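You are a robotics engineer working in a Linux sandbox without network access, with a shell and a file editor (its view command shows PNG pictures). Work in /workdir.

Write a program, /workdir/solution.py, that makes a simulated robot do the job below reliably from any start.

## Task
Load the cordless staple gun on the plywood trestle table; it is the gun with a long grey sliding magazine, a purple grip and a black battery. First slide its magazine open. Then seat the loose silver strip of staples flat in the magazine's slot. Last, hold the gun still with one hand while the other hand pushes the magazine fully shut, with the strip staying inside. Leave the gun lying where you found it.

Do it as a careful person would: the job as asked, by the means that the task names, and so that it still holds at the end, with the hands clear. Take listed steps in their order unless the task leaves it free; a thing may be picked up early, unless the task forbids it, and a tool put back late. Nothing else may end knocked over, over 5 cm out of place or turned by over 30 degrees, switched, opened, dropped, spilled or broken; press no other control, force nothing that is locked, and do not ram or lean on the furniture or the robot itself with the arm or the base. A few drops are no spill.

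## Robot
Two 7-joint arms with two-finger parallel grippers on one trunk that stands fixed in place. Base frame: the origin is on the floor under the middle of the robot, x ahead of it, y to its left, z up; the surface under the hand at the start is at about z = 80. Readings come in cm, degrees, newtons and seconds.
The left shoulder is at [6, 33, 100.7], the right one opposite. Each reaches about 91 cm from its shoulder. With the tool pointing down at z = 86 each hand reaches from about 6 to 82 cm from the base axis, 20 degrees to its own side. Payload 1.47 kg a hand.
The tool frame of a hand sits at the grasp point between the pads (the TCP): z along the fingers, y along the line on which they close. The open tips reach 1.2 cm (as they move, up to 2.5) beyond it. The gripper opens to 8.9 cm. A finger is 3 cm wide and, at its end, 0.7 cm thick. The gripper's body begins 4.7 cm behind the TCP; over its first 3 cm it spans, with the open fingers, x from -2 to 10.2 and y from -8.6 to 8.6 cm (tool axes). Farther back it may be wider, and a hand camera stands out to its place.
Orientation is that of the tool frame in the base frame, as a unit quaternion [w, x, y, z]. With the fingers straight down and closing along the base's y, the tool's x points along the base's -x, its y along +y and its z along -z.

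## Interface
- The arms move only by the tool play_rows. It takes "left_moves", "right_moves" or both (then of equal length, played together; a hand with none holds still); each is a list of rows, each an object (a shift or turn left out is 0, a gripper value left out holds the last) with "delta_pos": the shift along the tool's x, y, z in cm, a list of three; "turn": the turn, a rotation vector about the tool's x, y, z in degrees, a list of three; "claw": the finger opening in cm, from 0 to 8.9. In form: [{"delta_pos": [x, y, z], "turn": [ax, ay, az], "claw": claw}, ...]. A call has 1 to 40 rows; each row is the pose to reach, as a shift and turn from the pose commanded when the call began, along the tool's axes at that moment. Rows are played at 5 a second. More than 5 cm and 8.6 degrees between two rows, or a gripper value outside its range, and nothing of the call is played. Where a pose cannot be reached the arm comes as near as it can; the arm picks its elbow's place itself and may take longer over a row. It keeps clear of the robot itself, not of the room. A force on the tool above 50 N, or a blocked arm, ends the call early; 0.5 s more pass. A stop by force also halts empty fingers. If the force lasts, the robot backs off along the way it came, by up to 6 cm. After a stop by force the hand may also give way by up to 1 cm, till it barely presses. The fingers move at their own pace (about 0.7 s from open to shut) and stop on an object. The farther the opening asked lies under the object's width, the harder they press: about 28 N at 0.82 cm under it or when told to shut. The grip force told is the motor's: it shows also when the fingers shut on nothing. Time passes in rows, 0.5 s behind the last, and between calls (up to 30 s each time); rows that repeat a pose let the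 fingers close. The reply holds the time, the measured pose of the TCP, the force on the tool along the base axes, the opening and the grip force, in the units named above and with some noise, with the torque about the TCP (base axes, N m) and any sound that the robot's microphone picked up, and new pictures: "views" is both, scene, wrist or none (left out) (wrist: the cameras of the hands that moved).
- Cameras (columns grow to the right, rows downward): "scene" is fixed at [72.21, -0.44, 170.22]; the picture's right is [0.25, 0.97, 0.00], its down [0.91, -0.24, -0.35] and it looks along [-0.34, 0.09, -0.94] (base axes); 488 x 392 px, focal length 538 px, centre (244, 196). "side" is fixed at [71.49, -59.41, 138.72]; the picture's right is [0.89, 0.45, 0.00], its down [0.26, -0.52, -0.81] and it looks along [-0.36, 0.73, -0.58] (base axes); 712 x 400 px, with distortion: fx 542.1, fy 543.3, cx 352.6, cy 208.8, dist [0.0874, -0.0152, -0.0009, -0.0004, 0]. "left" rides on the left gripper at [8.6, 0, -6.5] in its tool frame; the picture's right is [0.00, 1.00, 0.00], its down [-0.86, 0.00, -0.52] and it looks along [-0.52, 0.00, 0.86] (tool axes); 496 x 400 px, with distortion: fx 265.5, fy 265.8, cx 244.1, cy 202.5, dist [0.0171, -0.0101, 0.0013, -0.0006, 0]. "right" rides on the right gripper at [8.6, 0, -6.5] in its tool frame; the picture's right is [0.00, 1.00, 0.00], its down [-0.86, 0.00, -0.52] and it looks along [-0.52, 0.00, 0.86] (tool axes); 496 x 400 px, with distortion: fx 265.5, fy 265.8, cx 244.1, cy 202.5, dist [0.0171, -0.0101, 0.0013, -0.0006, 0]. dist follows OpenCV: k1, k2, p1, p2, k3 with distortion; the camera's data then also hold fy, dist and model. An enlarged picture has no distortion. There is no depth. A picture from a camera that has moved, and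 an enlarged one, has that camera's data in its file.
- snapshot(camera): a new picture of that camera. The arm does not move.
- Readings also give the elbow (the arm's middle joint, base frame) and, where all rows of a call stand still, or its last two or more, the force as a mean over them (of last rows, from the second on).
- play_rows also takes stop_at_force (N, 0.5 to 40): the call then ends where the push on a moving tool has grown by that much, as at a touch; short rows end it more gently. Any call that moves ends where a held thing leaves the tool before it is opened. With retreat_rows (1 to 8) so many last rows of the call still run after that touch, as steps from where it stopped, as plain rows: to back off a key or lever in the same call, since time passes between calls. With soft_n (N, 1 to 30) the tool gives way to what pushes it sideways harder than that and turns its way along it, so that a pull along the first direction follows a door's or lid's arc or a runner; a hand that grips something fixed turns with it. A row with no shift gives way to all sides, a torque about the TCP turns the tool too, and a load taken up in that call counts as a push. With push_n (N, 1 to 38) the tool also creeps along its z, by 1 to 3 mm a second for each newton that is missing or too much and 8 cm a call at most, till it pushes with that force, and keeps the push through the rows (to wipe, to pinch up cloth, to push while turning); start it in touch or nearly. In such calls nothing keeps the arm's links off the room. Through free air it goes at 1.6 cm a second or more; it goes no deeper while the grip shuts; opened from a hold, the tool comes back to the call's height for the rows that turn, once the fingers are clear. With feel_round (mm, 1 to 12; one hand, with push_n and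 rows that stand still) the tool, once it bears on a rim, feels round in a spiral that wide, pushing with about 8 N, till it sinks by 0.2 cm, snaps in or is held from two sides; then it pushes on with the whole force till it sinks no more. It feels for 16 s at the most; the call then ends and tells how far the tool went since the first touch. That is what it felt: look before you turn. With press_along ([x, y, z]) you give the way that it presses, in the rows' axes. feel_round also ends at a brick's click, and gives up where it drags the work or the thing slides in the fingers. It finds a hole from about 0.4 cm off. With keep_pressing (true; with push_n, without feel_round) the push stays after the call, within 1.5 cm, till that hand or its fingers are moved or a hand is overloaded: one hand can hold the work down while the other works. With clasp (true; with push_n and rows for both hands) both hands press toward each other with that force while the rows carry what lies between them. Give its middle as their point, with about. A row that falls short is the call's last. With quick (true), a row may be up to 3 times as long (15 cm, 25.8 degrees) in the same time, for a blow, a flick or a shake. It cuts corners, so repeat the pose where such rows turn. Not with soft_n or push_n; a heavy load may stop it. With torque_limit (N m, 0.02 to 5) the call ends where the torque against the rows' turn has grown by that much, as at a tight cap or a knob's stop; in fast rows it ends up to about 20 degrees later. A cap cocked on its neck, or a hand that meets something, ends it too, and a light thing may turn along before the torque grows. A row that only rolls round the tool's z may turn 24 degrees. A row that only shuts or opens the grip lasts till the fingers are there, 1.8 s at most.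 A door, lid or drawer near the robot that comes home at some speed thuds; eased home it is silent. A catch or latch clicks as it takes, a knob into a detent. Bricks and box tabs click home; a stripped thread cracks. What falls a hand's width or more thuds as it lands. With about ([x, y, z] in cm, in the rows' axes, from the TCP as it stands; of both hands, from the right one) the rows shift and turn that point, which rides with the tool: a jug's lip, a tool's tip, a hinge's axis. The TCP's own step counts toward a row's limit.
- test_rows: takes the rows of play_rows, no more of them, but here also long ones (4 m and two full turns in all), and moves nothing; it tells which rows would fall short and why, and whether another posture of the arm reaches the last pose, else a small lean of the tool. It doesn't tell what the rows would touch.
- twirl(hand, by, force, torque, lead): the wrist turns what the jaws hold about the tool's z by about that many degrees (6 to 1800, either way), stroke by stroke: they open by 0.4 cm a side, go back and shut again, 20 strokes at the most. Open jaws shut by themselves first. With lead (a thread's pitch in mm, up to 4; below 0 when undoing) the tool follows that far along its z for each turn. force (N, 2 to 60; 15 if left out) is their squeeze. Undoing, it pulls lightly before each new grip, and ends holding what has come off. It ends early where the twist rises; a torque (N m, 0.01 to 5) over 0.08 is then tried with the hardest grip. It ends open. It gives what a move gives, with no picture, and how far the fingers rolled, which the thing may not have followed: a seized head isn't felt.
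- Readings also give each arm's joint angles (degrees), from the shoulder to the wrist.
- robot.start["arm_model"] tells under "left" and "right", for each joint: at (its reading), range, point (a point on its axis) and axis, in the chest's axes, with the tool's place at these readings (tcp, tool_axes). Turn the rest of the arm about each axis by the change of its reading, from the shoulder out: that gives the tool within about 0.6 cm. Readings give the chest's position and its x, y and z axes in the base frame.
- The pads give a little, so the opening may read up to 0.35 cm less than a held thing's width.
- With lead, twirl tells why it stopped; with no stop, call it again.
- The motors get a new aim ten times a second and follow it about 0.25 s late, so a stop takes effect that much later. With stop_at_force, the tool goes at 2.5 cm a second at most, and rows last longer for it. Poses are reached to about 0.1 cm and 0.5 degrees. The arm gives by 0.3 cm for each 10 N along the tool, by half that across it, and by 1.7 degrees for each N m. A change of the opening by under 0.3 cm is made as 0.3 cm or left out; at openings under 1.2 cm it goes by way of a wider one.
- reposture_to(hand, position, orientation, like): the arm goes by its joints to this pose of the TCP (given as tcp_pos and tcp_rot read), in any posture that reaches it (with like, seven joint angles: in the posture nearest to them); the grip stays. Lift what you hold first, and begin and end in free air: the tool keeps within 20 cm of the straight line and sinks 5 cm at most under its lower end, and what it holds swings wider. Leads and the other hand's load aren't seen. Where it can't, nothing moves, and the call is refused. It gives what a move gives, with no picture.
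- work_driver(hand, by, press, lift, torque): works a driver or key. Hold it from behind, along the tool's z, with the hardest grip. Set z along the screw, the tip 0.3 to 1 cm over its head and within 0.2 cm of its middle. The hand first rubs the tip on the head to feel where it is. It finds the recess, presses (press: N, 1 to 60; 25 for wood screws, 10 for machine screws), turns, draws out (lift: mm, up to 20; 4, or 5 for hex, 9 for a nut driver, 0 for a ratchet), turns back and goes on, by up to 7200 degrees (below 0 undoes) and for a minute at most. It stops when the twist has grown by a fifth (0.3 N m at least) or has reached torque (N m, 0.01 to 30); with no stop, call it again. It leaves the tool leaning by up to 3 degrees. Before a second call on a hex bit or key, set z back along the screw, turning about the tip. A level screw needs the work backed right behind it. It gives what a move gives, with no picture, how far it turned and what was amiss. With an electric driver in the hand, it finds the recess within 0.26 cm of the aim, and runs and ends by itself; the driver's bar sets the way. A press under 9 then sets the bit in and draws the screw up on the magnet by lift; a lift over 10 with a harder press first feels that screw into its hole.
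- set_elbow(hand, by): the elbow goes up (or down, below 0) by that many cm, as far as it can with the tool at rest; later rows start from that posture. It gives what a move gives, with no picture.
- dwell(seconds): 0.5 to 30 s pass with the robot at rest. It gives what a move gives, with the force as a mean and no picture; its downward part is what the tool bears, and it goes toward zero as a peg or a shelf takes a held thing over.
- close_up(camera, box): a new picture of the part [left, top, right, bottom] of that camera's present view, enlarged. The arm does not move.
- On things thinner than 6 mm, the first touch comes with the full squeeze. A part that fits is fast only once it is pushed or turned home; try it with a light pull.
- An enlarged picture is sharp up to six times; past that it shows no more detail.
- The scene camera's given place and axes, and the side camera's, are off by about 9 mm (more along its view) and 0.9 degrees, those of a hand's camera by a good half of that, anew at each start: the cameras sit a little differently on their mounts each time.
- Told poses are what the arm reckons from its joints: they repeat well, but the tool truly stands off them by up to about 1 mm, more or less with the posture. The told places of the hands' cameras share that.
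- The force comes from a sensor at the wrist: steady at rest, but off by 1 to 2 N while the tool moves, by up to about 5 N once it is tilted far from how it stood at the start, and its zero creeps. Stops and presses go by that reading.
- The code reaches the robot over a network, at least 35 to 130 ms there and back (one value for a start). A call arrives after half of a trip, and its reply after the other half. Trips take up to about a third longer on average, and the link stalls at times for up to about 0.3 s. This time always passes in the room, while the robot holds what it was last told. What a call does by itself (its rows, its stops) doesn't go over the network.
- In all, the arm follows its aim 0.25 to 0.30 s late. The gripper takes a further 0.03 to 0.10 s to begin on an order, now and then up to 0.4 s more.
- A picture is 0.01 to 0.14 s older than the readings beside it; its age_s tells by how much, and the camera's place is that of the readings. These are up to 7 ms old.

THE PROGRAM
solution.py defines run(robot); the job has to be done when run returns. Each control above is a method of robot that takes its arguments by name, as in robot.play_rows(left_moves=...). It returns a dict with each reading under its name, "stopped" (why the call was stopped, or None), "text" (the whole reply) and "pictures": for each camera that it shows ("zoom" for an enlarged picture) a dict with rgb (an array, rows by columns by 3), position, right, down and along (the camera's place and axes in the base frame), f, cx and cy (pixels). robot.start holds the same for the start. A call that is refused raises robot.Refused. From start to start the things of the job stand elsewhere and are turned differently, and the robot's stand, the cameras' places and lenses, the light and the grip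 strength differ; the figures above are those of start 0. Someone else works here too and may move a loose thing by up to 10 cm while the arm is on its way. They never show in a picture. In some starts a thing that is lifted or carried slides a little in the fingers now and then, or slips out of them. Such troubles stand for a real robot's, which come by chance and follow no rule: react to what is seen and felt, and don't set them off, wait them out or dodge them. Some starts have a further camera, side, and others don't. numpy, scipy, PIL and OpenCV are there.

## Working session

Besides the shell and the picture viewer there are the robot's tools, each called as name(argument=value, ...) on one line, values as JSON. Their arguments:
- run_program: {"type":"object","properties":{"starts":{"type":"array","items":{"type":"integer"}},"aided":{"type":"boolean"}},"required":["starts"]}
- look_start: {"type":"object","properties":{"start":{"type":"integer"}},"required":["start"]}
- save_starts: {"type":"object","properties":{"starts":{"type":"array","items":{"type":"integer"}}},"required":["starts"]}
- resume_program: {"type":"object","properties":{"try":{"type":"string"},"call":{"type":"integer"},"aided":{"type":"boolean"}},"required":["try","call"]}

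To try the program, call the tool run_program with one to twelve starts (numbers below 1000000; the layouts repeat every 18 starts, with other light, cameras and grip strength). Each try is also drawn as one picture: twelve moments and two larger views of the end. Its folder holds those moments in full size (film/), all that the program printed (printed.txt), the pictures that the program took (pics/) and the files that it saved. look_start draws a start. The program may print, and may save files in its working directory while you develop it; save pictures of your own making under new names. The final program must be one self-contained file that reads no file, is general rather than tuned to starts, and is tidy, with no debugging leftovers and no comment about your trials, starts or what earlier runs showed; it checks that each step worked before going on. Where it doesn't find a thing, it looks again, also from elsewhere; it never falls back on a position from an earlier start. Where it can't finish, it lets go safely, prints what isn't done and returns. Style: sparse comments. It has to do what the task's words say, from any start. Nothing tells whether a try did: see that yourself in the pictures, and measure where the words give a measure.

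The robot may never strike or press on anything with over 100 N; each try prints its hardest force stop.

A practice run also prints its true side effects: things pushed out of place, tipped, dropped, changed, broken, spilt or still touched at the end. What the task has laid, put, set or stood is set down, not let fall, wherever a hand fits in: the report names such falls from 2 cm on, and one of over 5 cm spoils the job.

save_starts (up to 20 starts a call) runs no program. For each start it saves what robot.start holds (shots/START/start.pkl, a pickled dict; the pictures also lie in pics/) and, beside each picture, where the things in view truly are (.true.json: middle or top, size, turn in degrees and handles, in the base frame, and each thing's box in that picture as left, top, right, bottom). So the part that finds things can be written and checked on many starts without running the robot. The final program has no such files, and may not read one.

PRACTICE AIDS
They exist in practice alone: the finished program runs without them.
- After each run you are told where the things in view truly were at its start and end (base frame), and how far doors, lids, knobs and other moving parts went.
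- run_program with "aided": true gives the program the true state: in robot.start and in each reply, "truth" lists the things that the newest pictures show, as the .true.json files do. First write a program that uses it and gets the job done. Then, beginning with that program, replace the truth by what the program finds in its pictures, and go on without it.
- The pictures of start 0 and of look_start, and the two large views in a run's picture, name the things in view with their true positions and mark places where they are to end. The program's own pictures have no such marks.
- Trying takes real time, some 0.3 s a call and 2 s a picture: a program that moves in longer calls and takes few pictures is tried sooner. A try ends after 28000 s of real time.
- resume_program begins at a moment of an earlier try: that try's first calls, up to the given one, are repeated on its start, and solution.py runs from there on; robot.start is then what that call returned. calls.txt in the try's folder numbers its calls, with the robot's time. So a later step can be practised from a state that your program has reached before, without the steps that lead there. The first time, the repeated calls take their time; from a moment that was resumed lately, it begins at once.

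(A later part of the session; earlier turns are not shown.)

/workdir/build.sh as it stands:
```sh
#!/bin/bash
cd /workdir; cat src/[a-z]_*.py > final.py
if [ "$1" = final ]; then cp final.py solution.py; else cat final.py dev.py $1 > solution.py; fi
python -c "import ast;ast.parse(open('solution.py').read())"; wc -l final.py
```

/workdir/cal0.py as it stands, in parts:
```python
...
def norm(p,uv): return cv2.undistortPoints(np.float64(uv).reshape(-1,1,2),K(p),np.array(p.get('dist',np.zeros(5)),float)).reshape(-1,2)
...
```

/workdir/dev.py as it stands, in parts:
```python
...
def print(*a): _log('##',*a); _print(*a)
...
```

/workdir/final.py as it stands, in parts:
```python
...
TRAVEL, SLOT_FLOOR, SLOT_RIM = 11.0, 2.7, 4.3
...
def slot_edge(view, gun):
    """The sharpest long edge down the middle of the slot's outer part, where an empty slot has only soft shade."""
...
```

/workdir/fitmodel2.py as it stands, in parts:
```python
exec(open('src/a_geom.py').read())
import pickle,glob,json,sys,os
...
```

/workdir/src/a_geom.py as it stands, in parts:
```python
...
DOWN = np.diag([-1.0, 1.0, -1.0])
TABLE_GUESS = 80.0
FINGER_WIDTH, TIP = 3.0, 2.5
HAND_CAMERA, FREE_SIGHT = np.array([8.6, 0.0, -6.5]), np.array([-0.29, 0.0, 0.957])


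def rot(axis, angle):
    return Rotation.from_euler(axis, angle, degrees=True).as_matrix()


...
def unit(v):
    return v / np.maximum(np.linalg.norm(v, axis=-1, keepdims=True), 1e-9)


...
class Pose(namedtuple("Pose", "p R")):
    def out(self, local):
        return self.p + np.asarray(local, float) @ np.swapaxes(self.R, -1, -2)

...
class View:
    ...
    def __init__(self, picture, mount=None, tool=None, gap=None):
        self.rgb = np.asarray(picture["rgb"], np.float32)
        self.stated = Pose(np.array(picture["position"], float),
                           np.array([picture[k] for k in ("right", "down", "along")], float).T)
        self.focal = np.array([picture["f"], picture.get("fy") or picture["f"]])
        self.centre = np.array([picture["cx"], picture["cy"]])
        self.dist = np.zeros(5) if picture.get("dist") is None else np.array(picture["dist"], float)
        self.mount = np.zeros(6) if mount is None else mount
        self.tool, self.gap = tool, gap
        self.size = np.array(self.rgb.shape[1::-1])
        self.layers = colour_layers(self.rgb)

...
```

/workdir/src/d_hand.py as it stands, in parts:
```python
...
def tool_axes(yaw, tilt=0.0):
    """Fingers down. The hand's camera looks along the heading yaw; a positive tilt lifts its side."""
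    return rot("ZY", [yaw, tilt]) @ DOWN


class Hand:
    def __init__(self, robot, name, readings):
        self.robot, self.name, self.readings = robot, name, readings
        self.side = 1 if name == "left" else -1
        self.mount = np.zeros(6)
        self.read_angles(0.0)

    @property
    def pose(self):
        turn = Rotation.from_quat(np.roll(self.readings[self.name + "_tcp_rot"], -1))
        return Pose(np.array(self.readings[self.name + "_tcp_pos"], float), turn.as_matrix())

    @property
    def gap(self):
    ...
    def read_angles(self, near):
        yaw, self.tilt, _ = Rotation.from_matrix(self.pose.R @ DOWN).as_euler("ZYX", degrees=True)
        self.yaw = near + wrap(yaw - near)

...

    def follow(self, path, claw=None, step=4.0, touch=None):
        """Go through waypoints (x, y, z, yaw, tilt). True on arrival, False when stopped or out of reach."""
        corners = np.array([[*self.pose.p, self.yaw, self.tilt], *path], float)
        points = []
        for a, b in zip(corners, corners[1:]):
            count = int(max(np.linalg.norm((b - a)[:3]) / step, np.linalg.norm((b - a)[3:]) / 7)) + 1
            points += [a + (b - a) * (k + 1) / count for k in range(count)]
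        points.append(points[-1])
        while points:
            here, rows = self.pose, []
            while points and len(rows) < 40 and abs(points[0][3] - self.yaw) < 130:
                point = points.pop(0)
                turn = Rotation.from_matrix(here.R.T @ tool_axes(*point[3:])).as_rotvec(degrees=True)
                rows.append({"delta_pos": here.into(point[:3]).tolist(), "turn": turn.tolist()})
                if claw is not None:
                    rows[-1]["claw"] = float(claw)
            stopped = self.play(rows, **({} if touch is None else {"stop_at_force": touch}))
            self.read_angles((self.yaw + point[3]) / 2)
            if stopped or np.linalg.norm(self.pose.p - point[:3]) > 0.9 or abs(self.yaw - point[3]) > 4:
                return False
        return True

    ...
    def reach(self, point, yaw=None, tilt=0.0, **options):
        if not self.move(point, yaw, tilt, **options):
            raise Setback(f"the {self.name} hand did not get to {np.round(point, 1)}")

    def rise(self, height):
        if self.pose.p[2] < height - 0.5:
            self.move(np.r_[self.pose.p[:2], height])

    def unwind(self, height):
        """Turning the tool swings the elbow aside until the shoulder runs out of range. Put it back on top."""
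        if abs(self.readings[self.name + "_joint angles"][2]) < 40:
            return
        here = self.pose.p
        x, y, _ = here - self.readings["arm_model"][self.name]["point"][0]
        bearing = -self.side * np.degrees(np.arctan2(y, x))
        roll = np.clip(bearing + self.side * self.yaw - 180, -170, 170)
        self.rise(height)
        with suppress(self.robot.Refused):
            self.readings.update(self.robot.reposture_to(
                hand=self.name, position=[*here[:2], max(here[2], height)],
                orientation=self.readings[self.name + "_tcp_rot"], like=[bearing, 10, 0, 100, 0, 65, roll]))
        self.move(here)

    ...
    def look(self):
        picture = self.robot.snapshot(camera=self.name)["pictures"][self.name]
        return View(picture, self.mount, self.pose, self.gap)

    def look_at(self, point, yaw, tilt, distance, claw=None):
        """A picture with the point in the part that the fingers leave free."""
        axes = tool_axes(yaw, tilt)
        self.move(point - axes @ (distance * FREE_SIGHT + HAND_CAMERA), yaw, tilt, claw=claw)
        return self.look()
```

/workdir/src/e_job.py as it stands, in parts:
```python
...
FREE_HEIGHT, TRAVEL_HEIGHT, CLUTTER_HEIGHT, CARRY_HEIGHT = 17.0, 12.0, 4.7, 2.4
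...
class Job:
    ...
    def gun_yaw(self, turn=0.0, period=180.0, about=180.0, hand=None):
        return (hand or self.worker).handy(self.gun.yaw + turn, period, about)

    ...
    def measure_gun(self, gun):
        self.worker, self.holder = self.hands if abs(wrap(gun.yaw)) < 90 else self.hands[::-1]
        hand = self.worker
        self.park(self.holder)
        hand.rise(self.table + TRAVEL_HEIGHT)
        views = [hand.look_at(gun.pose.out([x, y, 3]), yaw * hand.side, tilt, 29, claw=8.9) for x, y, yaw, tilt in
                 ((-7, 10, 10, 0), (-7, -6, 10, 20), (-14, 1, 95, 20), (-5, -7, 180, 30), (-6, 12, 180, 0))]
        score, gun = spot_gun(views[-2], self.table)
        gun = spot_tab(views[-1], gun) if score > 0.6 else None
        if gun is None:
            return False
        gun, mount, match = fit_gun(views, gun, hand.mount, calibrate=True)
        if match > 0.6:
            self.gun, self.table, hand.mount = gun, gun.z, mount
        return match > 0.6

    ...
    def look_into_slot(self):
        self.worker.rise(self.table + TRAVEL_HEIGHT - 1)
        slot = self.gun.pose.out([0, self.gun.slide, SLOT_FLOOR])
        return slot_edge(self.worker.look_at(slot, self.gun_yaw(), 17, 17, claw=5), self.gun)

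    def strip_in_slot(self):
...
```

```bash
cd /workdir && python - <<'E'
s=open('src/d_hand.py').read()
s=s.replace('''    return rot("ZY", [yaw, tilt]) @ DOWN

''','''    return rot("ZY", [yaw, tilt]) @ DOWN


def viewpoint(point, yaw, tilt, distance):
    """Where the TCP stands to have the point in the part of the picture that the fingers leave free."""
    return point - tool_axes(yaw, tilt) @ (distance * FREE_SIGHT + HAND_CAMERA)


def subdivide(corners, step):
    points = [corners[0]]
    for a, b in zip(corners, corners[1:]):
        count = int(max(np.linalg.norm((b - a)[:3]) / step, np.linalg.norm((b - a)[3:]) / 7)) + 1
        points += [a + (b - a) * (k + 1) / count for k in range(count)]
    return points

''')
s=s.replace('''        self.mount = np.zeros(6)
        self.read_angles(0.0)
''','''        self.shoulder = np.add(readings["chest position"], readings["arm_model"][name]["point"][0])
        self.mount = np.zeros(6)
        self.read_angles(0.0)
''')
s=s.replace('''    def follow(self, path, claw=None, step=4.0, touch=None):
        """Go through waypoints (x, y, z, yaw, tilt). True on arrival, False when stopped or out of reach."""
        corners = np.array([[*self.pose.p, self.yaw, self.tilt], *path], float)
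        points = []
        for a, b in zip(corners, corners[1:]):
            count = int(max(np.linalg.norm((b - a)[:3]) / step, np.linalg.norm((b - a)[3:]) / 7)) + 1
            points += [a + (b - a) * (k + 1) / count for k in range(count)]
        points.append(points[-1])
''','''    def within_reach(self, point):
        """The waypoint, drawn in so far that the elbow stays bent. A straight arm may lock."""
        along = tool_axes(*point[3:])[:, 2]
        arm = point[:3] - along * WRIST_BEHIND - self.shoulder
        arm -= WRIST_ASIDE * unit(arm - (arm @ along) * along)
        return point - np.r_[unit(arm[:2]) * 1.1 * max(0.0, np.linalg.norm(arm) - ARM_REACH), 0, 0, 0]

    def follow(self, path, claw=None, step=4.0, touch=None):
        """Go through waypoints (x, y, z, yaw, tilt). True on arrival, False when stopped or out of reach."""
        start, *points = subdivide(np.array([[*self.pose.p, self.yaw, self.tilt], *path], float), step)
        points = subdivide([start, *map(self.within_reach, points + points[-1:])], 4.5)[1:]
''')
s=s.replace('''                return False
        return True

    def move(''','''                return False
        return np.linalg.norm(self.pose.p - path[-1][:3]) <= 0.9

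    def move(''')
s=s.replace('''        x, y, _ = here - self.readings["arm_model"][self.name]["point"][0]
''','''        x, y, _ = here - self.shoulder
''')
s=s.replace('''        """A picture with the point in the part that the fingers leave free."""
        axes = tool_axes(yaw, tilt)
        self.move(point - axes @ (distance * FREE_SIGHT + HAND_CAMERA), yaw, tilt, claw=claw)
''','''        self.move(viewpoint(point, yaw, tilt, distance), yaw, tilt, claw=claw)
''')
open('src/d_hand.py','w').write(s)
s=open('src/a_geom.py').read()
s=s.replace('''FINGER_WIDTH, TIP = 3.0, 2.5
''','''FINGER_WIDTH, TIP = 3.0, 2.5
WRIST_BEHIND, WRIST_ASIDE, ARM_REACH = 24.7, 7.6, 63.6
''')
open('src/a_geom.py','w').write(s)
s=open('src/e_job.py').read()
s=s.replace('''        self.worker.rise(self.table + TRAVEL_HEIGHT - 1)
        slot = self.gun.pose.out([0, self.gun.slide, SLOT_FLOOR])
        return slot_edge(self.worker.look_at(slot, self.gun_yaw(), 17, 17, claw=5), self.gun)
''','''        hand, yaw, slot = self.worker, self.gun_yaw(), self.gun.pose.out([0, self.gun.slide, SLOT_FLOOR])
        hand.rise(self.table + TRAVEL_HEIGHT - 1)
        hand.reach(viewpoint(slot, yaw, 17, 17), yaw, 17, claw=5)
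        return slot_edge(hand.look(), self.gun)
''')
open('src/e_job.py','w').write(s)
E
./build.sh; cat lg.sh
```

```text
1064 final.py
#!/bin/bash
# lg.sh runglob pattern
for d in runs/$1; do echo "== $d"; grep -E "$2" $d/log.txt | sed -E 's/stopped in row [0-9]+ \([a-z]+ hand\): the force on the tool changed by as muc?h?/F-stop/; s/ slot \[.*//; s/stop_at_force/f/' | cut -c1-${3:-200}; done
```

run_program(starts=[100,101,102,103,104,105,106,107,108])

```text
start 100: the program ran to its end; ended at 139 s after 82 calls; force stops 0; side effects: none; picture: runs/033_start100/film.png
truly, at the start (base frame, cm): staple gun magazine middle [52.9, -15.7, 83.3], slid to 0.0 (shut 0.0, open 11.0); staple strip middle [57.4, 13.8, 80.4], turned -32.0 degrees; staple gun magazine top [52.9, -17.5, 82.5], turned 90.0 degrees; staple gun middle [47.2, -19.6, 82.6], turned -180.0 degrees; staple gun trigger middle [44.0, -22.0, 82.2], slid to -0.0 (shut 0.0, open 0.7); seam roller wheel middle [40.0, 23.0, 81.9], turned to 0.0 degrees (shut 0.0, open 360.0); staple gun battery release catch middle [41.1, -5.6, 85.2], turned to -0.0 degrees (shut 0.0, open 10.0); staple gun battery middle [41.1, -6.6, 82.6], turned -180.0 degrees; stapler safety nose middle [56.3, -28.2, 82.6], slid to -0.0 (shut 0.0, open 0.8); seam roller middle [37.9, 36.3, 81.5], turned 90.0 degrees; blue underlay piece middle [67.0, -19.0, 81.9], turned 90.0 degrees; plywood subfloor panel middle [67.0, -19.0, 80.9], turned 90.0 degrees; blistered cork panel middle [55.0, 35.0, 80.7], turned 90.0 degrees
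truly, at the end (base frame, cm): staple gun magazine middle [52.8, -15.7, 83.3], slid to 0.0 (shut 0.0, open 11.0); staple strip middle [52.9, -17.7, 83.1], turned -89.0 degrees; staple gun magazine top [52.8, -17.5, 82.5], turned 91.0 degrees; staple gun middle [47.1, -19.7, 82.6], turned -179.0 degrees; staple gun trigger middle [43.9, -22.1, 82.2], slid to -0.0 (shut 0.0, open 0.7); staple gun battery release catch middle [40.9, -5.7, 85.2], turned to -0.0 degrees (shut 0.0, open 10.0); staple gun battery middle [40.9, -6.7, 82.6], turned -179.0 degrees; stapler safety nose middle [56.3, -28.2, 82.6], slid to -0.0 (shut 0.0, open 0.8); blue underlay piece middle [67.0, -19.0, 81.9], turned 90.0 degrees; plywood subfloor panel middle [67.0, -19.0, 80.9], turned 90.0 degrees; damp pine board middle [83.0, -17.0, 80.9], turned 90.0 degrees
truly, parts that move: staple gun magazine slides from 0 (shut) to 110 (open) mm: 0 at the start, 0 to 110 on the way, 0 at the end; staple gun trigger slides from 0 (shut) to 7 (open) mm: -0 at the start, -0 to -0 on the way, -0 at the end; seam roller wheel turns from 0 (shut) to 360 (open) degrees: 0 at the start, 0 to 0 on the way, 0 at the end; staple gun battery release catch turns from 0 (shut) to 10 (open) degrees: -0 at the start, -0 to -0 on the way, -0 at the end; stapler safety nose slides from 0 (shut) to 8 (open) mm: -0 at the start, -0 to -0 on the way, -0 at the end
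The gun is loaded and shut.

start 101: the program ran to its end; ended at 142 s after 79 calls; force stops 0; side effects: none; picture: runs/033_start101/film.png
truly, at the start (base frame, cm): staple gun magazine middle [57.9, -5.7, 83.3], slid to 0.0 (shut 0.0, open 11.0); staple strip middle [64.4, 23.6, 80.4], turned -95.0 degrees; staple gun magazine top [57.9, -7.5, 82.5], turned 90.0 degrees; staple gun middle [52.2, -9.6, 82.6], turned -180.0 degrees; staple gun trigger middle [49.0, -12.0, 82.2], slid to -0.0 (shut 0.0, open 0.7); seam roller wheel middle [45.0, 33.0, 81.9], turned to 0.0 degrees (shut 0.0, open 360.0); staple gun battery release catch middle [46.1, 4.4, 85.2], turned to -0.0 degrees (shut 0.0, open 10.0); stapler safety nose middle [61.3, -18.2, 82.6], slid to -0.0 (shut 0.0, open 0.8); staple gun battery middle [46.1, 3.4, 82.6], turned -180.0 degrees; seam roller middle [42.9, 46.3, 81.5], turned 90.0 degrees; blue underlay piece middle [72.0, -9.0, 81.9], turned 90.0 degrees; plywood subfloor panel middle [72.0, -9.0, 80.9], turned 90.0 degrees; blistered cork panel middle [60.0, 45.0, 80.7], turned 90.0 degrees
truly, at the end (base frame, cm): staple gun magazine middle [57.8, -5.8, 83.3], slid to 0.0 (shut 0.0, open 11.0); staple strip middle [57.8, -7.6, 83.1], turned -90.0 degrees; staple gun magazine top [57.8, -7.5, 82.5], turned 90.0 degrees; staple gun middle [52.1, -9.7, 82.6], turned -180.0 degrees; staple gun trigger middle [48.9, -12.1, 82.2], slid to -0.0 (shut 0.0, open 0.7); staple gun battery release catch middle [45.9, 4.3, 85.2], turned to -0.0 degrees (shut 0.0, open 10.0); staple gun battery middle [45.9, 3.3, 82.6], turned -180.0 degrees; stapler safety nose middle [61.2, -18.3, 82.6], slid to -0.0 (shut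 0.0, open 0.8); blue underlay piece middle [72.0, -9.0, 81.9], turned 90.0 degrees; plywood subfloor panel middle [72.0, -9.0, 80.9], turned 90.0 degrees; damp pine board middle [88.0, -7.0, 80.9], turned 90.0 degrees
truly, parts that move: staple gun magazine slides from 0 (shut) to 110 (open) mm: 0 at the start, 0 to 110 on the way, 0 at the end; staple gun trigger slides from 0 (shut) to 7 (open) mm: -0 at the start, -0 to -0 on the way, -0 at the end; seam roller wheel turns from 0 (shut) to 360 (open) degrees: 0 at the start, 0 to 0 on the way, 0 at the end; staple gun battery release catch turns from 0 (shut) to 10 (open) degrees: -0 at the start, -0 to -0 on the way, -0 at the end; stapler safety nose slides from 0 (shut) to 8 (open) mm: -0 at the start, -0 to -0 on the way, -0 at the end
The gun is loaded and shut.

start 102: the program ran to its end; ended at 138 s after 79 calls; force stops 0; side effects: none; picture: runs/033_start102/film.png
truly, at the start (base frame, cm): staple gun magazine middle [47.9, -10.7, 83.3], slid to 0.0 (shut 0.0, open 11.0); staple strip middle [43.4, 9.6, 80.4], turned 164.0 degrees; staple gun magazine top [47.9, -12.5, 82.5], turned 90.0 degrees; staple gun middle [42.2, -14.6, 82.6], turned -180.0 degrees; seam roller wheel middle [35.0, 28.0, 81.9], turned to 0.0 degrees (shut 0.0, open 360.0); staple gun trigger middle [39.0, -17.0, 82.2], slid to -0.0 (shut 0.0, open 0.7); staple gun battery release catch middle [36.1, -0.6, 85.2], turned to -0.0 degrees (shut 0.0, open 10.0); staple gun battery middle [36.1, -1.6, 82.6], turned -180.0 degrees; stapler safety nose middle [51.3, -23.2, 82.6], slid to -0.0 (shut 0.0, open 0.8); blistered cork panel middle [50.0, 40.0, 80.7], turned 90.0 degrees; seam roller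 middle [32.9, 41.3, 81.5], turned 90.0 degrees; blue underlay piece middle [62.0, -14.0, 81.9], turned 90.0 degrees; plywood subfloor panel middle [62.0, -14.0, 80.9], turned 90.0 degrees; bare baseboard piece middle [67.9, 35.0, 80.6], turned 90.0 degrees
truly, at the end (base frame, cm): staple gun magazine middle [47.9, -10.7, 83.3], slid to 0.0 (shut 0.0, open 11.0); staple strip middle [47.9, -12.5, 83.1], turned 90.0 degrees; staple gun magazine top [47.9, -12.5, 82.5], turned 90.0 degrees; staple gun middle [42.1, -14.7, 82.6], turned -180.0 degrees; staple gun trigger middle [39.0, -17.0, 82.2], slid to -0.0 (shut 0.0, open 0.7); staple gun battery release catch middle [36.0, -0.6, 85.2], turned to -0.0 degrees (shut 0.0, open 10.0); staple gun battery middle [36.0, -1.6, 82.6], turned -180.0 degrees; stapler safety nose middle [51.3, -23.2, 82.6], slid to -0.0 (shut 0.0, open 0.8); blue underlay piece middle [62.0, -14.0, 81.9], turned 90.0 degrees; plywood subfloor panel middle [62.0, -14.0, 80.9], turned 90.0 degrees; damp pine board middle [78.0, -12.0, 80.9], turned 90.0 degrees
truly, parts that move: staple gun magazine slides from 0 (shut) to 110 (open) mm: 0 at the start, 0 to 110 on the way, 0 at the end; seam roller wheel turns from 0 (shut) to 360 (open) degrees: 0 at the start, 0 to 0 on the way, 0 at the end; staple gun trigger slides from 0 (shut) to 7 (open) mm: -0 at the start, -0 to -0 on the way, -0 at the end; staple gun battery release catch turns from 0 (shut) to 10 (open) degrees: -0 at the start, -0 to -0 on the way, -0 at the end; stapler safety nose slides from 0 (shut) to 8 (open) mm: -0 at the start, -0 to -0 on the way, -0 at the end
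The gun is loaded and shut.

start 103: the program ran to its end; ended at 154 s after 83 calls; force stops 0; side effects: none; picture: runs/033_start103/film.png
truly, at the start (base frame, cm): staple gun magazine middle [57.9, -5.7, 83.3], slid to 0.0 (shut 0.0, open 11.0); staple strip middle [61.3, 12.8, 80.4], turned -177.0 degrees; staple gun magazine top [57.9, -7.5, 82.5], turned 90.0 degrees; staple gun middle [52.2, -9.6, 82.6], turned -180.0 degrees; staple gun trigger middle [49.0, -12.0, 82.2], slid to -0.0 (shut 0.0, open 0.7); staple gun battery release catch middle [46.1, 4.4, 85.2], turned to -0.0 degrees (shut 0.0, open 10.0); stapler safety nose middle [61.3, -18.2, 82.6], slid to -0.0 (shut 0.0, open 0.8); staple gun battery middle [46.1, 3.4, 82.6], turned -180.0 degrees; seam roller wheel middle [45.0, 33.0, 81.9], turned to 0.0 degrees (shut 0.0, open 360.0); blue underlay piece middle [72.0, -9.0, 81.9], turned 90.0 degrees; plywood subfloor panel middle [72.0, -9.0, 80.9], turned 90.0 degrees
truly, at the end (base frame, cm): staple gun magazine middle [57.8, -5.7, 83.3], slid to 0.0 (shut 0.0, open 11.0); staple strip middle [57.9, -7.6, 83.1], turned -90.0 degrees; staple gun magazine top [57.8, -7.4, 82.5], turned 90.0 degrees; staple gun middle [52.1, -9.6, 82.6], turned -180.0 degrees; staple gun trigger middle [49.0, -12.0, 82.2], slid to -0.0 (shut 0.0, open 0.7); staple gun battery release catch middle [45.9, 4.4, 85.2], turned to -0.0 degrees (shut 0.0, open 10.0); staple gun battery middle [45.9, 3.4, 82.6], turned -180.0 degrees; stapler safety nose middle [61.3, -18.2, 82.6], slid to -0.0 (shut 0.0, open 0.8); blue underlay piece middle [72.0, -9.0, 81.9], turned 90.0 degrees; plywood subfloor panel middle [72.0, -9.0,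 80.9], turned 90.0 degrees; damp pine board middle [88.0, -7.0, 80.9], turned 90.0 degrees
truly, parts that move: staple gun magazine slides from 0 (shut) to 110 (open) mm: 0 at the start, 0 to 110 on the way, 0 at the end; staple gun trigger slides from 0 (shut) to 7 (open) mm: -0 at the start, -0 to -0 on the way, -0 at the end; staple gun battery release catch turns from 0 (shut) to 10 (open) degrees: -0 at the start, -0 to -0 on the way, -0 at the end; stapler safety nose slides from 0 (shut) to 8 (open) mm: -0 at the start, -0 to -0 on the way, -0 at the end; seam roller wheel turns from 0 (shut) to 360 (open) degrees: 0 at the start, 0 to 0 on the way, 0 at the end
The gun is loaded and shut.

start 104: the program ran to its end; ended at 163 s after 97 calls; force stops 0; side effects: none; picture: runs/033_start104/film.png
truly, at the start (base frame, cm): staple gun magazine middle [52.9, -5.7, 83.3], slid to 0.0 (shut 0.0, open 11.0); staple strip middle [54.1, 26.0, 80.4], turned -15.0 degrees; staple gun magazine top [52.9, -7.5, 82.5], turned 90.0 degrees; staple gun middle [47.2, -9.6, 82.6], turned -180.0 degrees; staple gun battery release catch middle [41.1, 4.4, 85.2], turned to -0.0 degrees (shut 0.0, open 10.0); staple gun trigger middle [44.0, -12.0, 82.2], slid to -0.0 (shut 0.0, open 0.7); seam roller wheel middle [40.0, 33.0, 81.9], turned to 0.0 degrees (shut 0.0, open 360.0); staple gun battery middle [41.1, 3.4, 82.6], turned -180.0 degrees; stapler safety nose middle [56.3, -18.2, 82.6], slid to -0.0 (shut 0.0, open 0.8); seam roller middle [37.9, 46.3, 81.5], turned 90.0 degrees; blistered cork panel middle [55.0, 45.0, 80.7], turned 90.0 degrees; blue underlay piece middle [67.0, -9.0, 81.9], turned 90.0 degrees; plywood subfloor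 panel middle [67.0, -9.0, 80.9], turned 90.0 degrees
truly, at the end (base frame, cm): staple gun magazine middle [52.9, -5.8, 83.3], slid to 0.0 (shut 0.0, open 11.0); staple strip middle [52.9, -7.5, 83.1], turned -90.0 degrees; staple gun magazine top [52.9, -7.6, 82.5], turned 90.0 degrees; staple gun middle [47.2, -9.8, 82.6], turned -180.0 degrees; staple gun trigger middle [44.0, -12.1, 82.2], slid to -0.0 (shut 0.0, open 0.7); staple gun battery release catch middle [41.0, 4.3, 85.2], turned to -0.0 degrees (shut 0.0, open 10.0); staple gun battery middle [41.0, 3.3, 82.6], turned -180.0 degrees; stapler safety nose middle [56.3, -18.3, 82.6], slid to -0.0 (shut 0.0, open 0.8); blue underlay piece middle [67.0, -9.0, 81.9], turned 90.0 degrees; plywood subfloor panel middle [67.0, -9.0, 80.9], turned 90.0 degrees; damp pine board middle [83.0, -7.0, 80.9], turned 90.0 degrees
truly, parts that move: staple gun magazine slides from 0 (shut) to 110 (open) mm: 0 at the start, 0 to 110 on the way, 0 at the end; staple gun battery release catch turns from 0 (shut) to 10 (open) degrees: -0 at the start, -0 to -0 on the way, -0 at the end; staple gun trigger slides from 0 (shut) to 7 (open) mm: -0 at the start, -0 to -0 on the way, -0 at the end; seam roller wheel turns from 0 (shut) to 360 (open) degrees: 0 at the start, 0 to 0 on the way, 0 at the end; stapler safety nose slides from 0 (shut) to 8 (open) mm: -0 at the start, -0 to -0 on the way, -0 at the end; glue gun battery release catch turns from 0 (shut) to 10 (open) degrees: -0 at the start, -0 to -0 on the way, -0 at the end
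Setback: the strip is no longer where it was
The gun is loaded and shut.

start 105: the program ran to its end; ended at 148 s after 82 calls; force stops 0; side effects: none; picture: runs/033_start105/film.png
truly, at the start (base frame, cm): staple gun magazine middle [57.9, -10.7, 83.3], slid to 0.0 (shut 0.0, open 11.0); staple strip middle [43.2, 5.8, 80.4], turned -36.0 degrees; staple gun magazine top [57.9, -12.5, 82.5], turned 90.0 degrees; staple gun middle [52.2, -14.6, 82.6], turned -180.0 degrees; staple gun trigger middle [49.0, -17.0, 82.2], slid to -0.0 (shut 0.0, open 0.7); staple gun battery release catch middle [46.1, -0.6, 85.2], turned to -0.0 degrees (shut 0.0, open 10.0); staple gun battery middle [46.1, -1.6, 82.6], turned -180.0 degrees; stapler safety nose middle [61.3, -23.2, 82.6], slid to -0.0 (shut 0.0, open 0.8); seam roller wheel middle [45.0, 28.0, 81.9], turned to 0.0 degrees (shut 0.0, open 360.0); blue underlay piece middle [72.0, -14.0, 81.9], turned 90.0 degrees; plywood subfloor panel middle [72.0, -14.0, 80.9], turned 90.0 degrees; seam roller middle [42.9, 41.3, 81.5], turned 90.0 degrees
truly, at the end (base frame, cm): staple gun magazine middle [57.9, -10.9, 83.3], slid to 0.0 (shut 0.0, open 11.0); staple strip middle [57.9, -12.9, 83.1], turned -90.0 degrees; staple gun magazine top [57.9, -12.7, 82.5], turned 90.0 degrees; staple gun middle [52.1, -14.8, 82.6], turned 180.0 degrees; staple gun trigger middle [49.0, -17.2, 82.2], slid to -0.0 (shut 0.0, open 0.7); staple gun battery release catch middle [46.1, -0.7, 85.2], turned to -0.0 degrees (shut 0.0, open 10.0); staple gun battery middle [46.1, -1.7, 82.6], turned 180.0 degrees; stapler safety nose middle [61.2, -23.4, 82.6], slid to -0.0 (shut 0.0, open 0.8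); blue underlay piece middle [72.0, -14.0, 81.9], turned 90.0 degrees; plywood subfloor panel middle [72.0, -14.0, 80.9], turned 90.0 degrees; damp pine board middle [88.0, -12.0, 80.9], turned 90.0 degrees
truly, parts that move: staple gun magazine slides from 0 (shut) to 110 (open) mm: 0 at the start, 0 to 110 on the way, 0 at the end; staple gun trigger slides from 0 (shut) to 7 (open) mm: -0 at the start, -0 to -0 on the way, -0 at the end; staple gun battery release catch turns from 0 (shut) to 10 (open) degrees: -0 at the start, -0 to -0 on the way, -0 at the end; stapler safety nose slides from 0 (shut) to 8 (open) mm: -0 at the start, -0 to -0 on the way, -0 at the end; seam roller wheel turns from 0 (shut) to 360 (open) degrees: 0 at the start, 0 to 0 on the way, 0 at the end
The gun is loaded and shut.

start 106: the program ran to its end; ended at 143 s after 79 calls; force stops 0; side effects: none; picture: runs/033_start106/film.png
truly, at the start (base frame, cm): staple gun magazine middle [52.9, -10.7, 83.3], slid to 0.0 (shut 0.0, open 11.0); staple strip middle [47.9, 14.1, 80.4], turned -166.0 degrees; staple gun magazine top [52.9, -12.5, 82.5], turned 90.0 degrees; staple gun middle [47.2, -14.6, 82.6], turned -180.0 degrees; staple gun trigger middle [44.0, -17.0, 82.2], slid to -0.0 (shut 0.0, open 0.7); stapler safety nose middle [56.3, -23.2, 82.6], slid to -0.0 (shut 0.0, open 0.8); staple gun battery release catch middle [41.1, -0.6, 85.2], turned to -0.0 degrees (shut 0.0, open 10.0); seam roller wheel middle [40.0, 28.0, 81.9], turned to 0.0 degrees (shut 0.0, open 360.0); staple gun battery middle [41.1, -1.6, 82.6], turned -180.0 degrees; blue underlay piece middle [67.0, -14.0, 81.9], turned 90.0 degrees; plywood subfloor panel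 middle [67.0, -14.0, 80.9], turned 90.0 degrees; blistered cork panel middle [55.0, 40.0, 80.7], turned 90.0 degrees; seam roller middle [37.9, 41.3, 81.5], turned 90.0 degrees; bare baseboard piece middle [72.9, 35.0, 80.6], turned 90.0 degrees
truly, at the end (base frame, cm): staple gun magazine middle [52.8, -10.7, 83.3], slid to 0.0 (shut 0.0, open 11.0); staple strip middle [52.8, -12.6, 83.1], turned 90.0 degrees; staple gun magazine top [52.8, -12.5, 82.5], turned 90.0 degrees; staple gun middle [47.0, -14.7, 82.6], turned -180.0 degrees; staple gun trigger middle [43.9, -17.1, 82.2], slid to -0.0 (shut 0.0, open 0.7); staple gun battery release catch middle [40.9, -0.6, 85.2], turned to -0.0 degrees (shut 0.0, open 10.0); staple gun battery middle [40.9, -1.6, 82.6], turned -180.0 degrees; stapler safety nose middle [56.2, -23.2, 82.6], slid to -0.0 (shut 0.0, open 0.8); blue underlay piece middle [67.0, -14.0, 81.9], turned 90.0 degrees; plywood subfloor panel middle [67.0, -14.0, 80.9], turned 90.0 degrees; damp pine board middle [83.0, -12.0, 80.9], turned 90.0 degrees
truly, parts that move: staple gun magazine slides from 0 (shut) to 110 (open) mm: 0 at the start, 0 to 110 on the way, 0 at the end; staple gun trigger slides from 0 (shut) to 7 (open) mm: -0 at the start, -0 to -0 on the way, -0 at the end; stapler safety nose slides from 0 (shut) to 8 (open) mm: -0 at the start, -0 to -0 on the way, -0 at the end; staple gun battery release catch turns from 0 (shut) to 10 (open) degrees: -0 at the start, -0 to -0 on the way, -0 at the end; seam roller wheel turns from 0 (shut) to 360 (open) degrees: 0 at the start, 0 to 0 on the way, 0 at the end
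The gun is loaded and shut.

start 107: the program ran to its end; ended at 214 s after 126 calls; force stops 0; side effects: none; picture: runs/033_start107/film.png
truly, at the start (base frame, cm): staple gun magazine middle [52.9, -5.7, 83.3], slid to 0.0 (shut 0.0, open 11.0); staple strip middle [52.2, 23.1, 80.4], turned 31.0 degrees; staple gun magazine top [52.9, -7.5, 82.5], turned 90.0 degrees; staple gun middle [47.1, -9.7, 82.6], turned 180.0 degrees; staple gun battery release catch middle [41.1, 4.4, 85.2], turned to -0.0 degrees (shut 0.0, open 10.0); staple gun trigger middle [44.0, -12.0, 82.2], slid to -0.0 (shut 0.0, open 0.7); staple gun battery middle [41.1, 3.4, 82.6], turned 180.0 degrees; seam roller wheel middle [40.0, 33.0, 81.9], turned to 0.0 degrees (shut 0.0, open 360.0); stapler safety nose middle [56.2, -18.3, 82.6], slid to -0.0 (shut 0.0, open 0.8); blue underlay piece middle [67.0, -9.0, 81.9], turned 90.0 degrees; seam roller middle [37.9, 46.3, 81.5], turned 90.0 degrees; plywood subfloor panel middle [67.0, -9.0, 80.9], turned 90.0 degrees; blistered cork panel middle [55.0, 45.0, 80.7], turned 90.0 degrees
truly, at the end (base frame, cm): staple gun magazine middle [52.8, -6.0, 83.3], slid to 0.0 (shut 0.0, open 11.0); staple strip middle [52.9, -7.8, 83.1], turned 90.0 degrees; staple gun magazine top [52.9, -7.7, 82.5], turned 90.0 degrees; staple gun middle [47.1, -9.9, 82.6], turned -180.0 degrees; staple gun trigger middle [44.0, -12.3, 82.2], slid to -0.0 (shut 0.0, open 0.7); staple gun battery release catch middle [41.0, 4.1, 85.2], turned to -0.0 degrees (shut 0.0, open 10.0); staple gun battery middle [41.0, 3.1, 82.6], turned -180.0 degrees; stapler safety nose middle [56.3, -18.5, 82.6], slid to -0.0 (shut 0.0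, open 0.8); blue underlay piece middle [67.0, -9.0, 81.9], turned 90.0 degrees; plywood subfloor panel middle [67.0, -9.0, 80.9], turned 90.0 degrees; damp pine board middle [83.0, -7.0, 80.9], turned 90.0 degrees
truly, parts that move: staple gun magazine slides from 0 (shut) to 110 (open) mm: 0 at the start, 0 to 110 on the way, 0 at the end; staple gun battery release catch turns from 0 (shut) to 10 (open) degrees: -0 at the start, -0 to -0 on the way, -0 at the end; staple gun trigger slides from 0 (shut) to 7 (open) mm: -0 at the start, -0 to -0 on the way, -0 at the end; seam roller wheel turns from 0 (shut) to 360 (open) degrees: 0 at the start, 0 to 0 on the way, 0 at the end; stapler safety nose slides from 0 (shut) to 8 (open) mm: -0 at the start, -0 to -0 on the way, -0 at the end
Setback: the strip slipped out of the fingers
Setback: the strip does not sit well in the fingers
The gun is loaded and shut.

start 108: the program ran to its end; ended at 154 s after 86 calls; force stops 0; side effects: none; picture: runs/033_start108/film.png
truly, at the start (base frame, cm): staple gun magazine middle [52.9, -5.7, 83.3], slid to 0.0 (shut 0.0, open 11.0); staple strip middle [62.7, 20.3, 80.4], turned 5.0 degrees; staple gun magazine top [52.9, -7.5, 82.5], turned 90.0 degrees; staple gun middle [47.1, -9.7, 82.6], turned 180.0 degrees; staple gun trigger middle [44.0, -12.0, 82.2], slid to -0.0 (shut 0.0, open 0.7); seam roller wheel middle [40.0, 33.0, 81.9], turned to 0.0 degrees (shut 0.0, open 360.0); staple gun battery release catch middle [41.1, 4.4, 85.2], turned to -0.0 degrees (shut 0.0, open 10.0); stapler safety nose middle [56.2, -18.3, 82.6], slid to -0.0 (shut 0.0, open 0.8); staple gun battery middle [41.1, 3.4, 82.6], turned 180.0 degrees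; blue underlay piece middle [67.0, -9.0, 81.9], turned 90.0 degrees; plywood subfloor panel middle [67.0, -9.0, 80.9], turned 90.0 degrees; seam roller middle [37.9, 46.3, 81.5], turned 90.0 degrees; blistered cork panel middle [55.0, 45.0, 80.7], turned 90.0 degrees; bare baseboard piece middle [72.9, 40.0, 80.6], turned 90.0 degrees
truly, at the end (base frame, cm): staple gun magazine middle [52.8, -5.7, 83.3], slid to 0.0 (shut 0.0, open 11.0); staple strip middle [52.8, -7.6, 83.1], turned -90.0 degrees; staple gun magazine top [52.8, -7.5, 82.5], turned 91.0 degrees; staple gun middle [47.1, -9.7, 82.6], turned -179.0 degrees; staple gun trigger middle [43.9, -12.1, 82.2], slid to -0.0 (shut 0.0, open 0.7); staple gun battery release catch middle [40.9, 4.3, 85.2], turned to -0.0 degrees (shut 0.0, open 10.0); staple gun battery middle [40.9, 3.3, 82.6], turned -179.0 degrees; stapler safety nose middle [56.3, -18.2, 82.6], slid to -0.0 (shut 0.0, open 0.8); blue underlay piece middle [67.0, -9.0, 81.9], turned 90.0 degrees; plywood subfloor panel middle [67.0, -9.0, 80.9], turned 90.0 degrees; damp pine board middle [83.0, -7.0, 80.9], turned 90.0 degrees
truly, parts that move: staple gun magazine slides from 0 (shut) to 110 (open) mm: 0 at the start, 0 to 110 on the way, 0 at the end; staple gun trigger slides from 0 (shut) to 7 (open) mm: -0 at the start, -0 to -0 on the way, -0 at the end; seam roller wheel turns from 0 (shut) to 360 (open) degrees: 0 at the start, 0 to 0 on the way, 0 at the end; staple gun battery release catch turns from 0 (shut) to 10 (open) degrees: -0 at the start, -0 to -0 on the way, -0 at the end; stapler safety nose slides from 0 (shut) to 8 (open) mm: -0 at the start, -0 to -0 on the way, -0 at the end
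The gun is loaded and shut.
```

View /workdir/runs/033_start107/film.png

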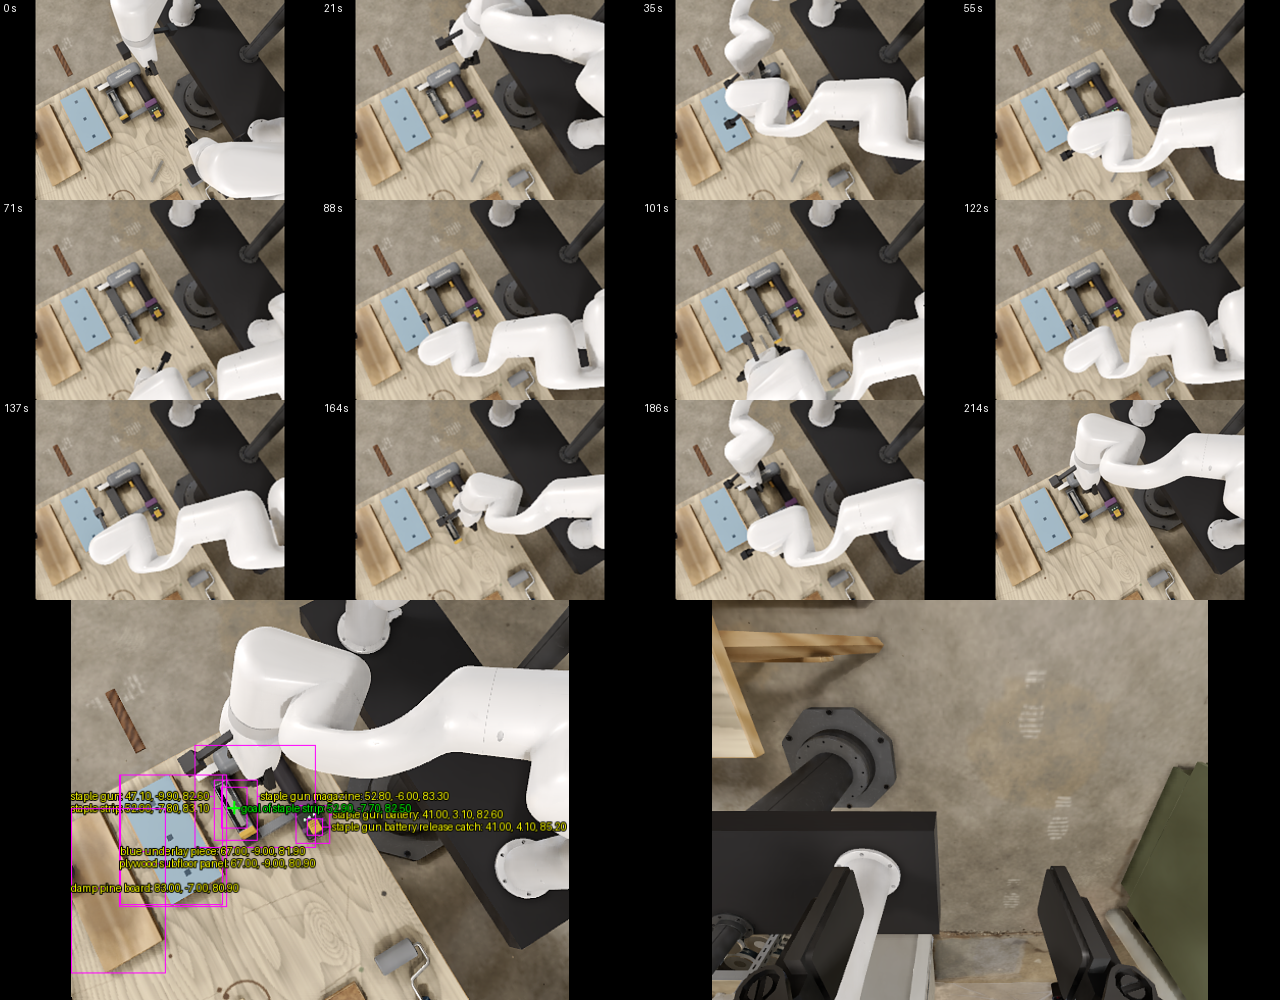

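```bash
cd /workdir && ./lg.sh 033_start107 '.' 170 | grep -v "spot_strips\|fit_gun" | head -70; ./lg.sh '033_*' 'out of reach' 200; ./lg.sh '033_*' 'look_into_slot|feel_slot' 60 | tr '\n' ' '
```

```text
== runs/033_start107
t2.6 unwind [  86  -43  -44  113  -28  100 -135] [  50  -28  -25  114  -12   92 -153]
t30.1 gun_still_there True 
t34.8 hold_gun None 
t46.8 left {'f': 6} [53.09, 9.92, 87.34] F [0.0, -1.9, 0.0] gap 1.52 F-stop [] 
t57.2 open_magazine None 
t71.3 unwind [  56   18  -53  110   22   71 -155] [   3   12    6  111    7   67 -143]
t71.3 hover_over (P[52.23, 23.04, 80.41]y32p0.0, (31.55, 0.20, 3.00, 8.48)) 
  fit confirm_strip (P[52.18, 23.02, 80.41]y31p0.0, 0.83)
t76.1 confirm_strip P[52.18, 23.02, 80.41]y31p0.0 
t80.0 left {'f': 3} [52.79, 23.36, 82.79] F [0.0, 0.1, 0.6] gap 3.03 F-stop [] 
  fit confirm_strip (P[52.17, 23.01, 80.41]y31p0.0, 0.84)
t81.1 confirm_strip P[52.17, 23.01, 80.41]y31p0.0 
t83.0 pick_strip P[0.23, -0.0, 2.54]y180p-12.0 
route 19 lift 0 cpu 0.78
t88.2 left {} [57.99, 5.36, 85.32] F [0.2, 0.1, 0.4] gap 0.0 stopped in row 19 (left hand): the held thing left the tool; the comma [] 
## Setback: the strip slipped out of the fingers
t95.5 look_into_slot (0.03, 0.21, 1.00) 
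t95.5 open_magazine None 
t103.6 hover_over (P[57.97, 8.1, 80.41]y90p0.0, (90.26, 3.40, 3.00, 0.71)) 
  fit confirm_strip (P[57.97, 8.08, 80.41]y90p0.0, 0.89)
t108.7 confirm_strip P[57.97, 8.08, 80.41]y90p0.0 
t112.6 left {'f': 3} [58.0, 11.99, 82.81] F [-0.3, 0.1, 0.8] gap 2.96 F-stop [] 
  fit confirm_strip (P[57.94, 8.1, 80.41]y90p0.0, 0.90)
t113.6 confirm_strip P[57.94, 8.1, 80.41]y90p0.0 
t115.3 pick_strip P[3.31, 0.0, 3.16]y180p-12.0 
route 6 lift 0 cpu 0.33
t117.7 fetch_strip P[3.31, 0.0, 3.16]y180p-12.0 
t117.7 gun_still_there True 
  fit check_hold (P[58.02, 3.31, 82.66]y90p1.0, 0.90)
## Setback: the strip does not sit well in the fingers
t128.6 look_into_slot (0.03, 0.23, 1.00) 
t128.6 open_magazine None 
t136.9 hover_over (P[57.92, 3.51, 80.41]y90p0.0, (90.18, 0.20, 2.00, 0.75)) 
  fit confirm_strip (P[57.92, 3.44, 80.41]y90p0.0, 0.91)
t141.6 confirm_strip P[57.92, 3.44, 80.41]y90p0.0 
t145.6 left {'f': 3} [57.88, 4.16, 82.82] F [0.1, 0.0, 0.7] gap 1.96 F-stop [] 
  fit confirm_strip (P[57.91, 3.47, 80.41]y89p0.0, 0.94)
t146.6 confirm_strip P[57.91, 3.47, 80.41]y89p0.0 
t148.3 pick_strip P[0.19, 0.0, 2.48]y180p-12.0 
route 4 lift 0 cpu 0.56
t150.5 fetch_strip P[0.19, 0.0, 2.48]y180p-12.0 
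t150.5 gun_still_there True 
  fit check_hold (P[58.0, 3.29, 82.9]y90p-1.5, 0.92)
t150.5 check_hold P[0.18, -0.0, 2.5]y180p-11.0 
t155.9 left {'f': 2.5} [52.83, 2.82, 87.46] F [0.2, 0.2, 0.2] gap 1.07 F-stop [] 
t157.3 seat_strip None 
t164.0 look_into_slot (0.99, -0.44, 1.00) 
t164.0 open_magazine None 
t173.9 left {'f': 2} [52.81, 3.37, 85.99] F [-0.1, 0.0, 0.8] gap 0.0 F-stop [] 
t175.2 feel_slot 0.73 
t182.9 gun_still_there True 
t187.5 hold_gun None 
t201.1 left {'f': 15} [53.13, -2.31, 87.27] F [0.1, 11.5, 1.0] gap 1.7 None ['heard: click'] 
t211.2 shut_magazine None 
t212.8 look_into_slot (1.07, -0.37, 1.00) 
## The gun is loaded and shut.
end 214.4 
== runs/033_start100
== runs/033_start101
== runs/033_start102
== runs/033_start103
== runs/033_start104
== runs/033_start105
== runs/033_start106
== runs/033_start107
== runs/033_start108
== runs/033_start100 t90.9 look_into_slot (0.67, -0.51, 1.00)  t102.0 feel_slot 0.72  t137.7 look_into_slot (0.74, -0.50, 1.00)  == runs/033_start101 t91.0 look_into_slot (1.24, 0.52, -1.00)  t102.3 feel_slot 0.73  t140.2 look_into_slot (1.24, -0.53, 1.00)  == runs/033_start102 t88.7 look_into_slot (1.23, 0.53, -1.00)  t99.8 feel_slot 0.73  t136.5 look_into_slot (1.31, -0.58, 1.00)  == runs/033_start103 t102.0 look_into_slot (1.07, -0.47, 1.00)  t113.6 feel_slot 0.72  t152.3 look_into_slot (1.05, -0.47, 1.00)  == runs/033_start104 t71.8 look_into_slot (0.02, 0.33, 1.00)  t113.7 look_into_slot (1.14, -0.48, 1.00)  t124.4 feel_slot 0.72  t161.2 look_into_slot (1.14, -0.45, 1.00)  == runs/033_start105 t96.1 look_into_slot (0.92, -0.59, 1.00)  t107.8 feel_slot 0.73  t146.0 look_into_slot (0.95, -0.57, 1.00)  == runs/033_start106 t92.5 look_into_slot (1.31, -0.60, 1.00)  t103.7 feel_slot 0.72  t141.3 look_into_slot (1.33, 0.51, -1.00)  ==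 runs/033_start107 t95.5 look_into_slot (0.03, 0.21, 1.00)  t128.6 look_into_slot (0.03, 0.23, 1.00)  t164.0 look_into_slot (0.99, -0.44, 1.00)  t175.2 feel_slot 0.73  t212.8 look_into_slot (1.07, -0.37, 1.00)  == runs/033_start108 t103.2 look_into_slot (0.99, 0.58, -1.00)  t114.3 feel_slot 0.71  t152.0 look_into_slot (0.99, -0.50, 1.00)  
```

```bash
cd /workdir && awk 'length>120 {print FILENAME": "FNR": "length}' src/*.py; python -m pyflakes final.py 2>&1 | head; python - <<'E'
import ast,re,collections
s=open('final.py').read(); t=ast.parse(s)
names=[n.name for n in ast.walk(t) if isinstance(n,(ast.FunctionDef,ast.ClassDef))]
for n in t.body:
    if isinstance(n,ast.Assign):
        for x in ast.walk(n.targets[0]):
            if isinstance(x,ast.Name): names.append(x.id)
for n in names:
    if len(re.findall(r'\b'+n+r'\b',s))<2: print('unused',n)
for k in ("grey","yellow","purple","metal","look","is_yellow","is_purple","is_grey","is_black","is_wood"): print(k,s.count('"'+k+'"'),end='; ')
E
grep -n "#" final.py
```

```text
src/a_geom.py: 106: 123
src/e_job.py: 102: 123
python3.13: No module named pyflakes
unused run
grey 3; yellow 4; purple 2; metal 2; look 6; is_yellow 4; is_purple 3; is_grey 2; is_black 2; is_wood 4; 599:# The fingers do not fit into the slot. They take the strip at a tilt, so that one end of it
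600:# stands out below them and can be set on the slot's floor before they open.
634:    # The gun
761:    # The strip
```

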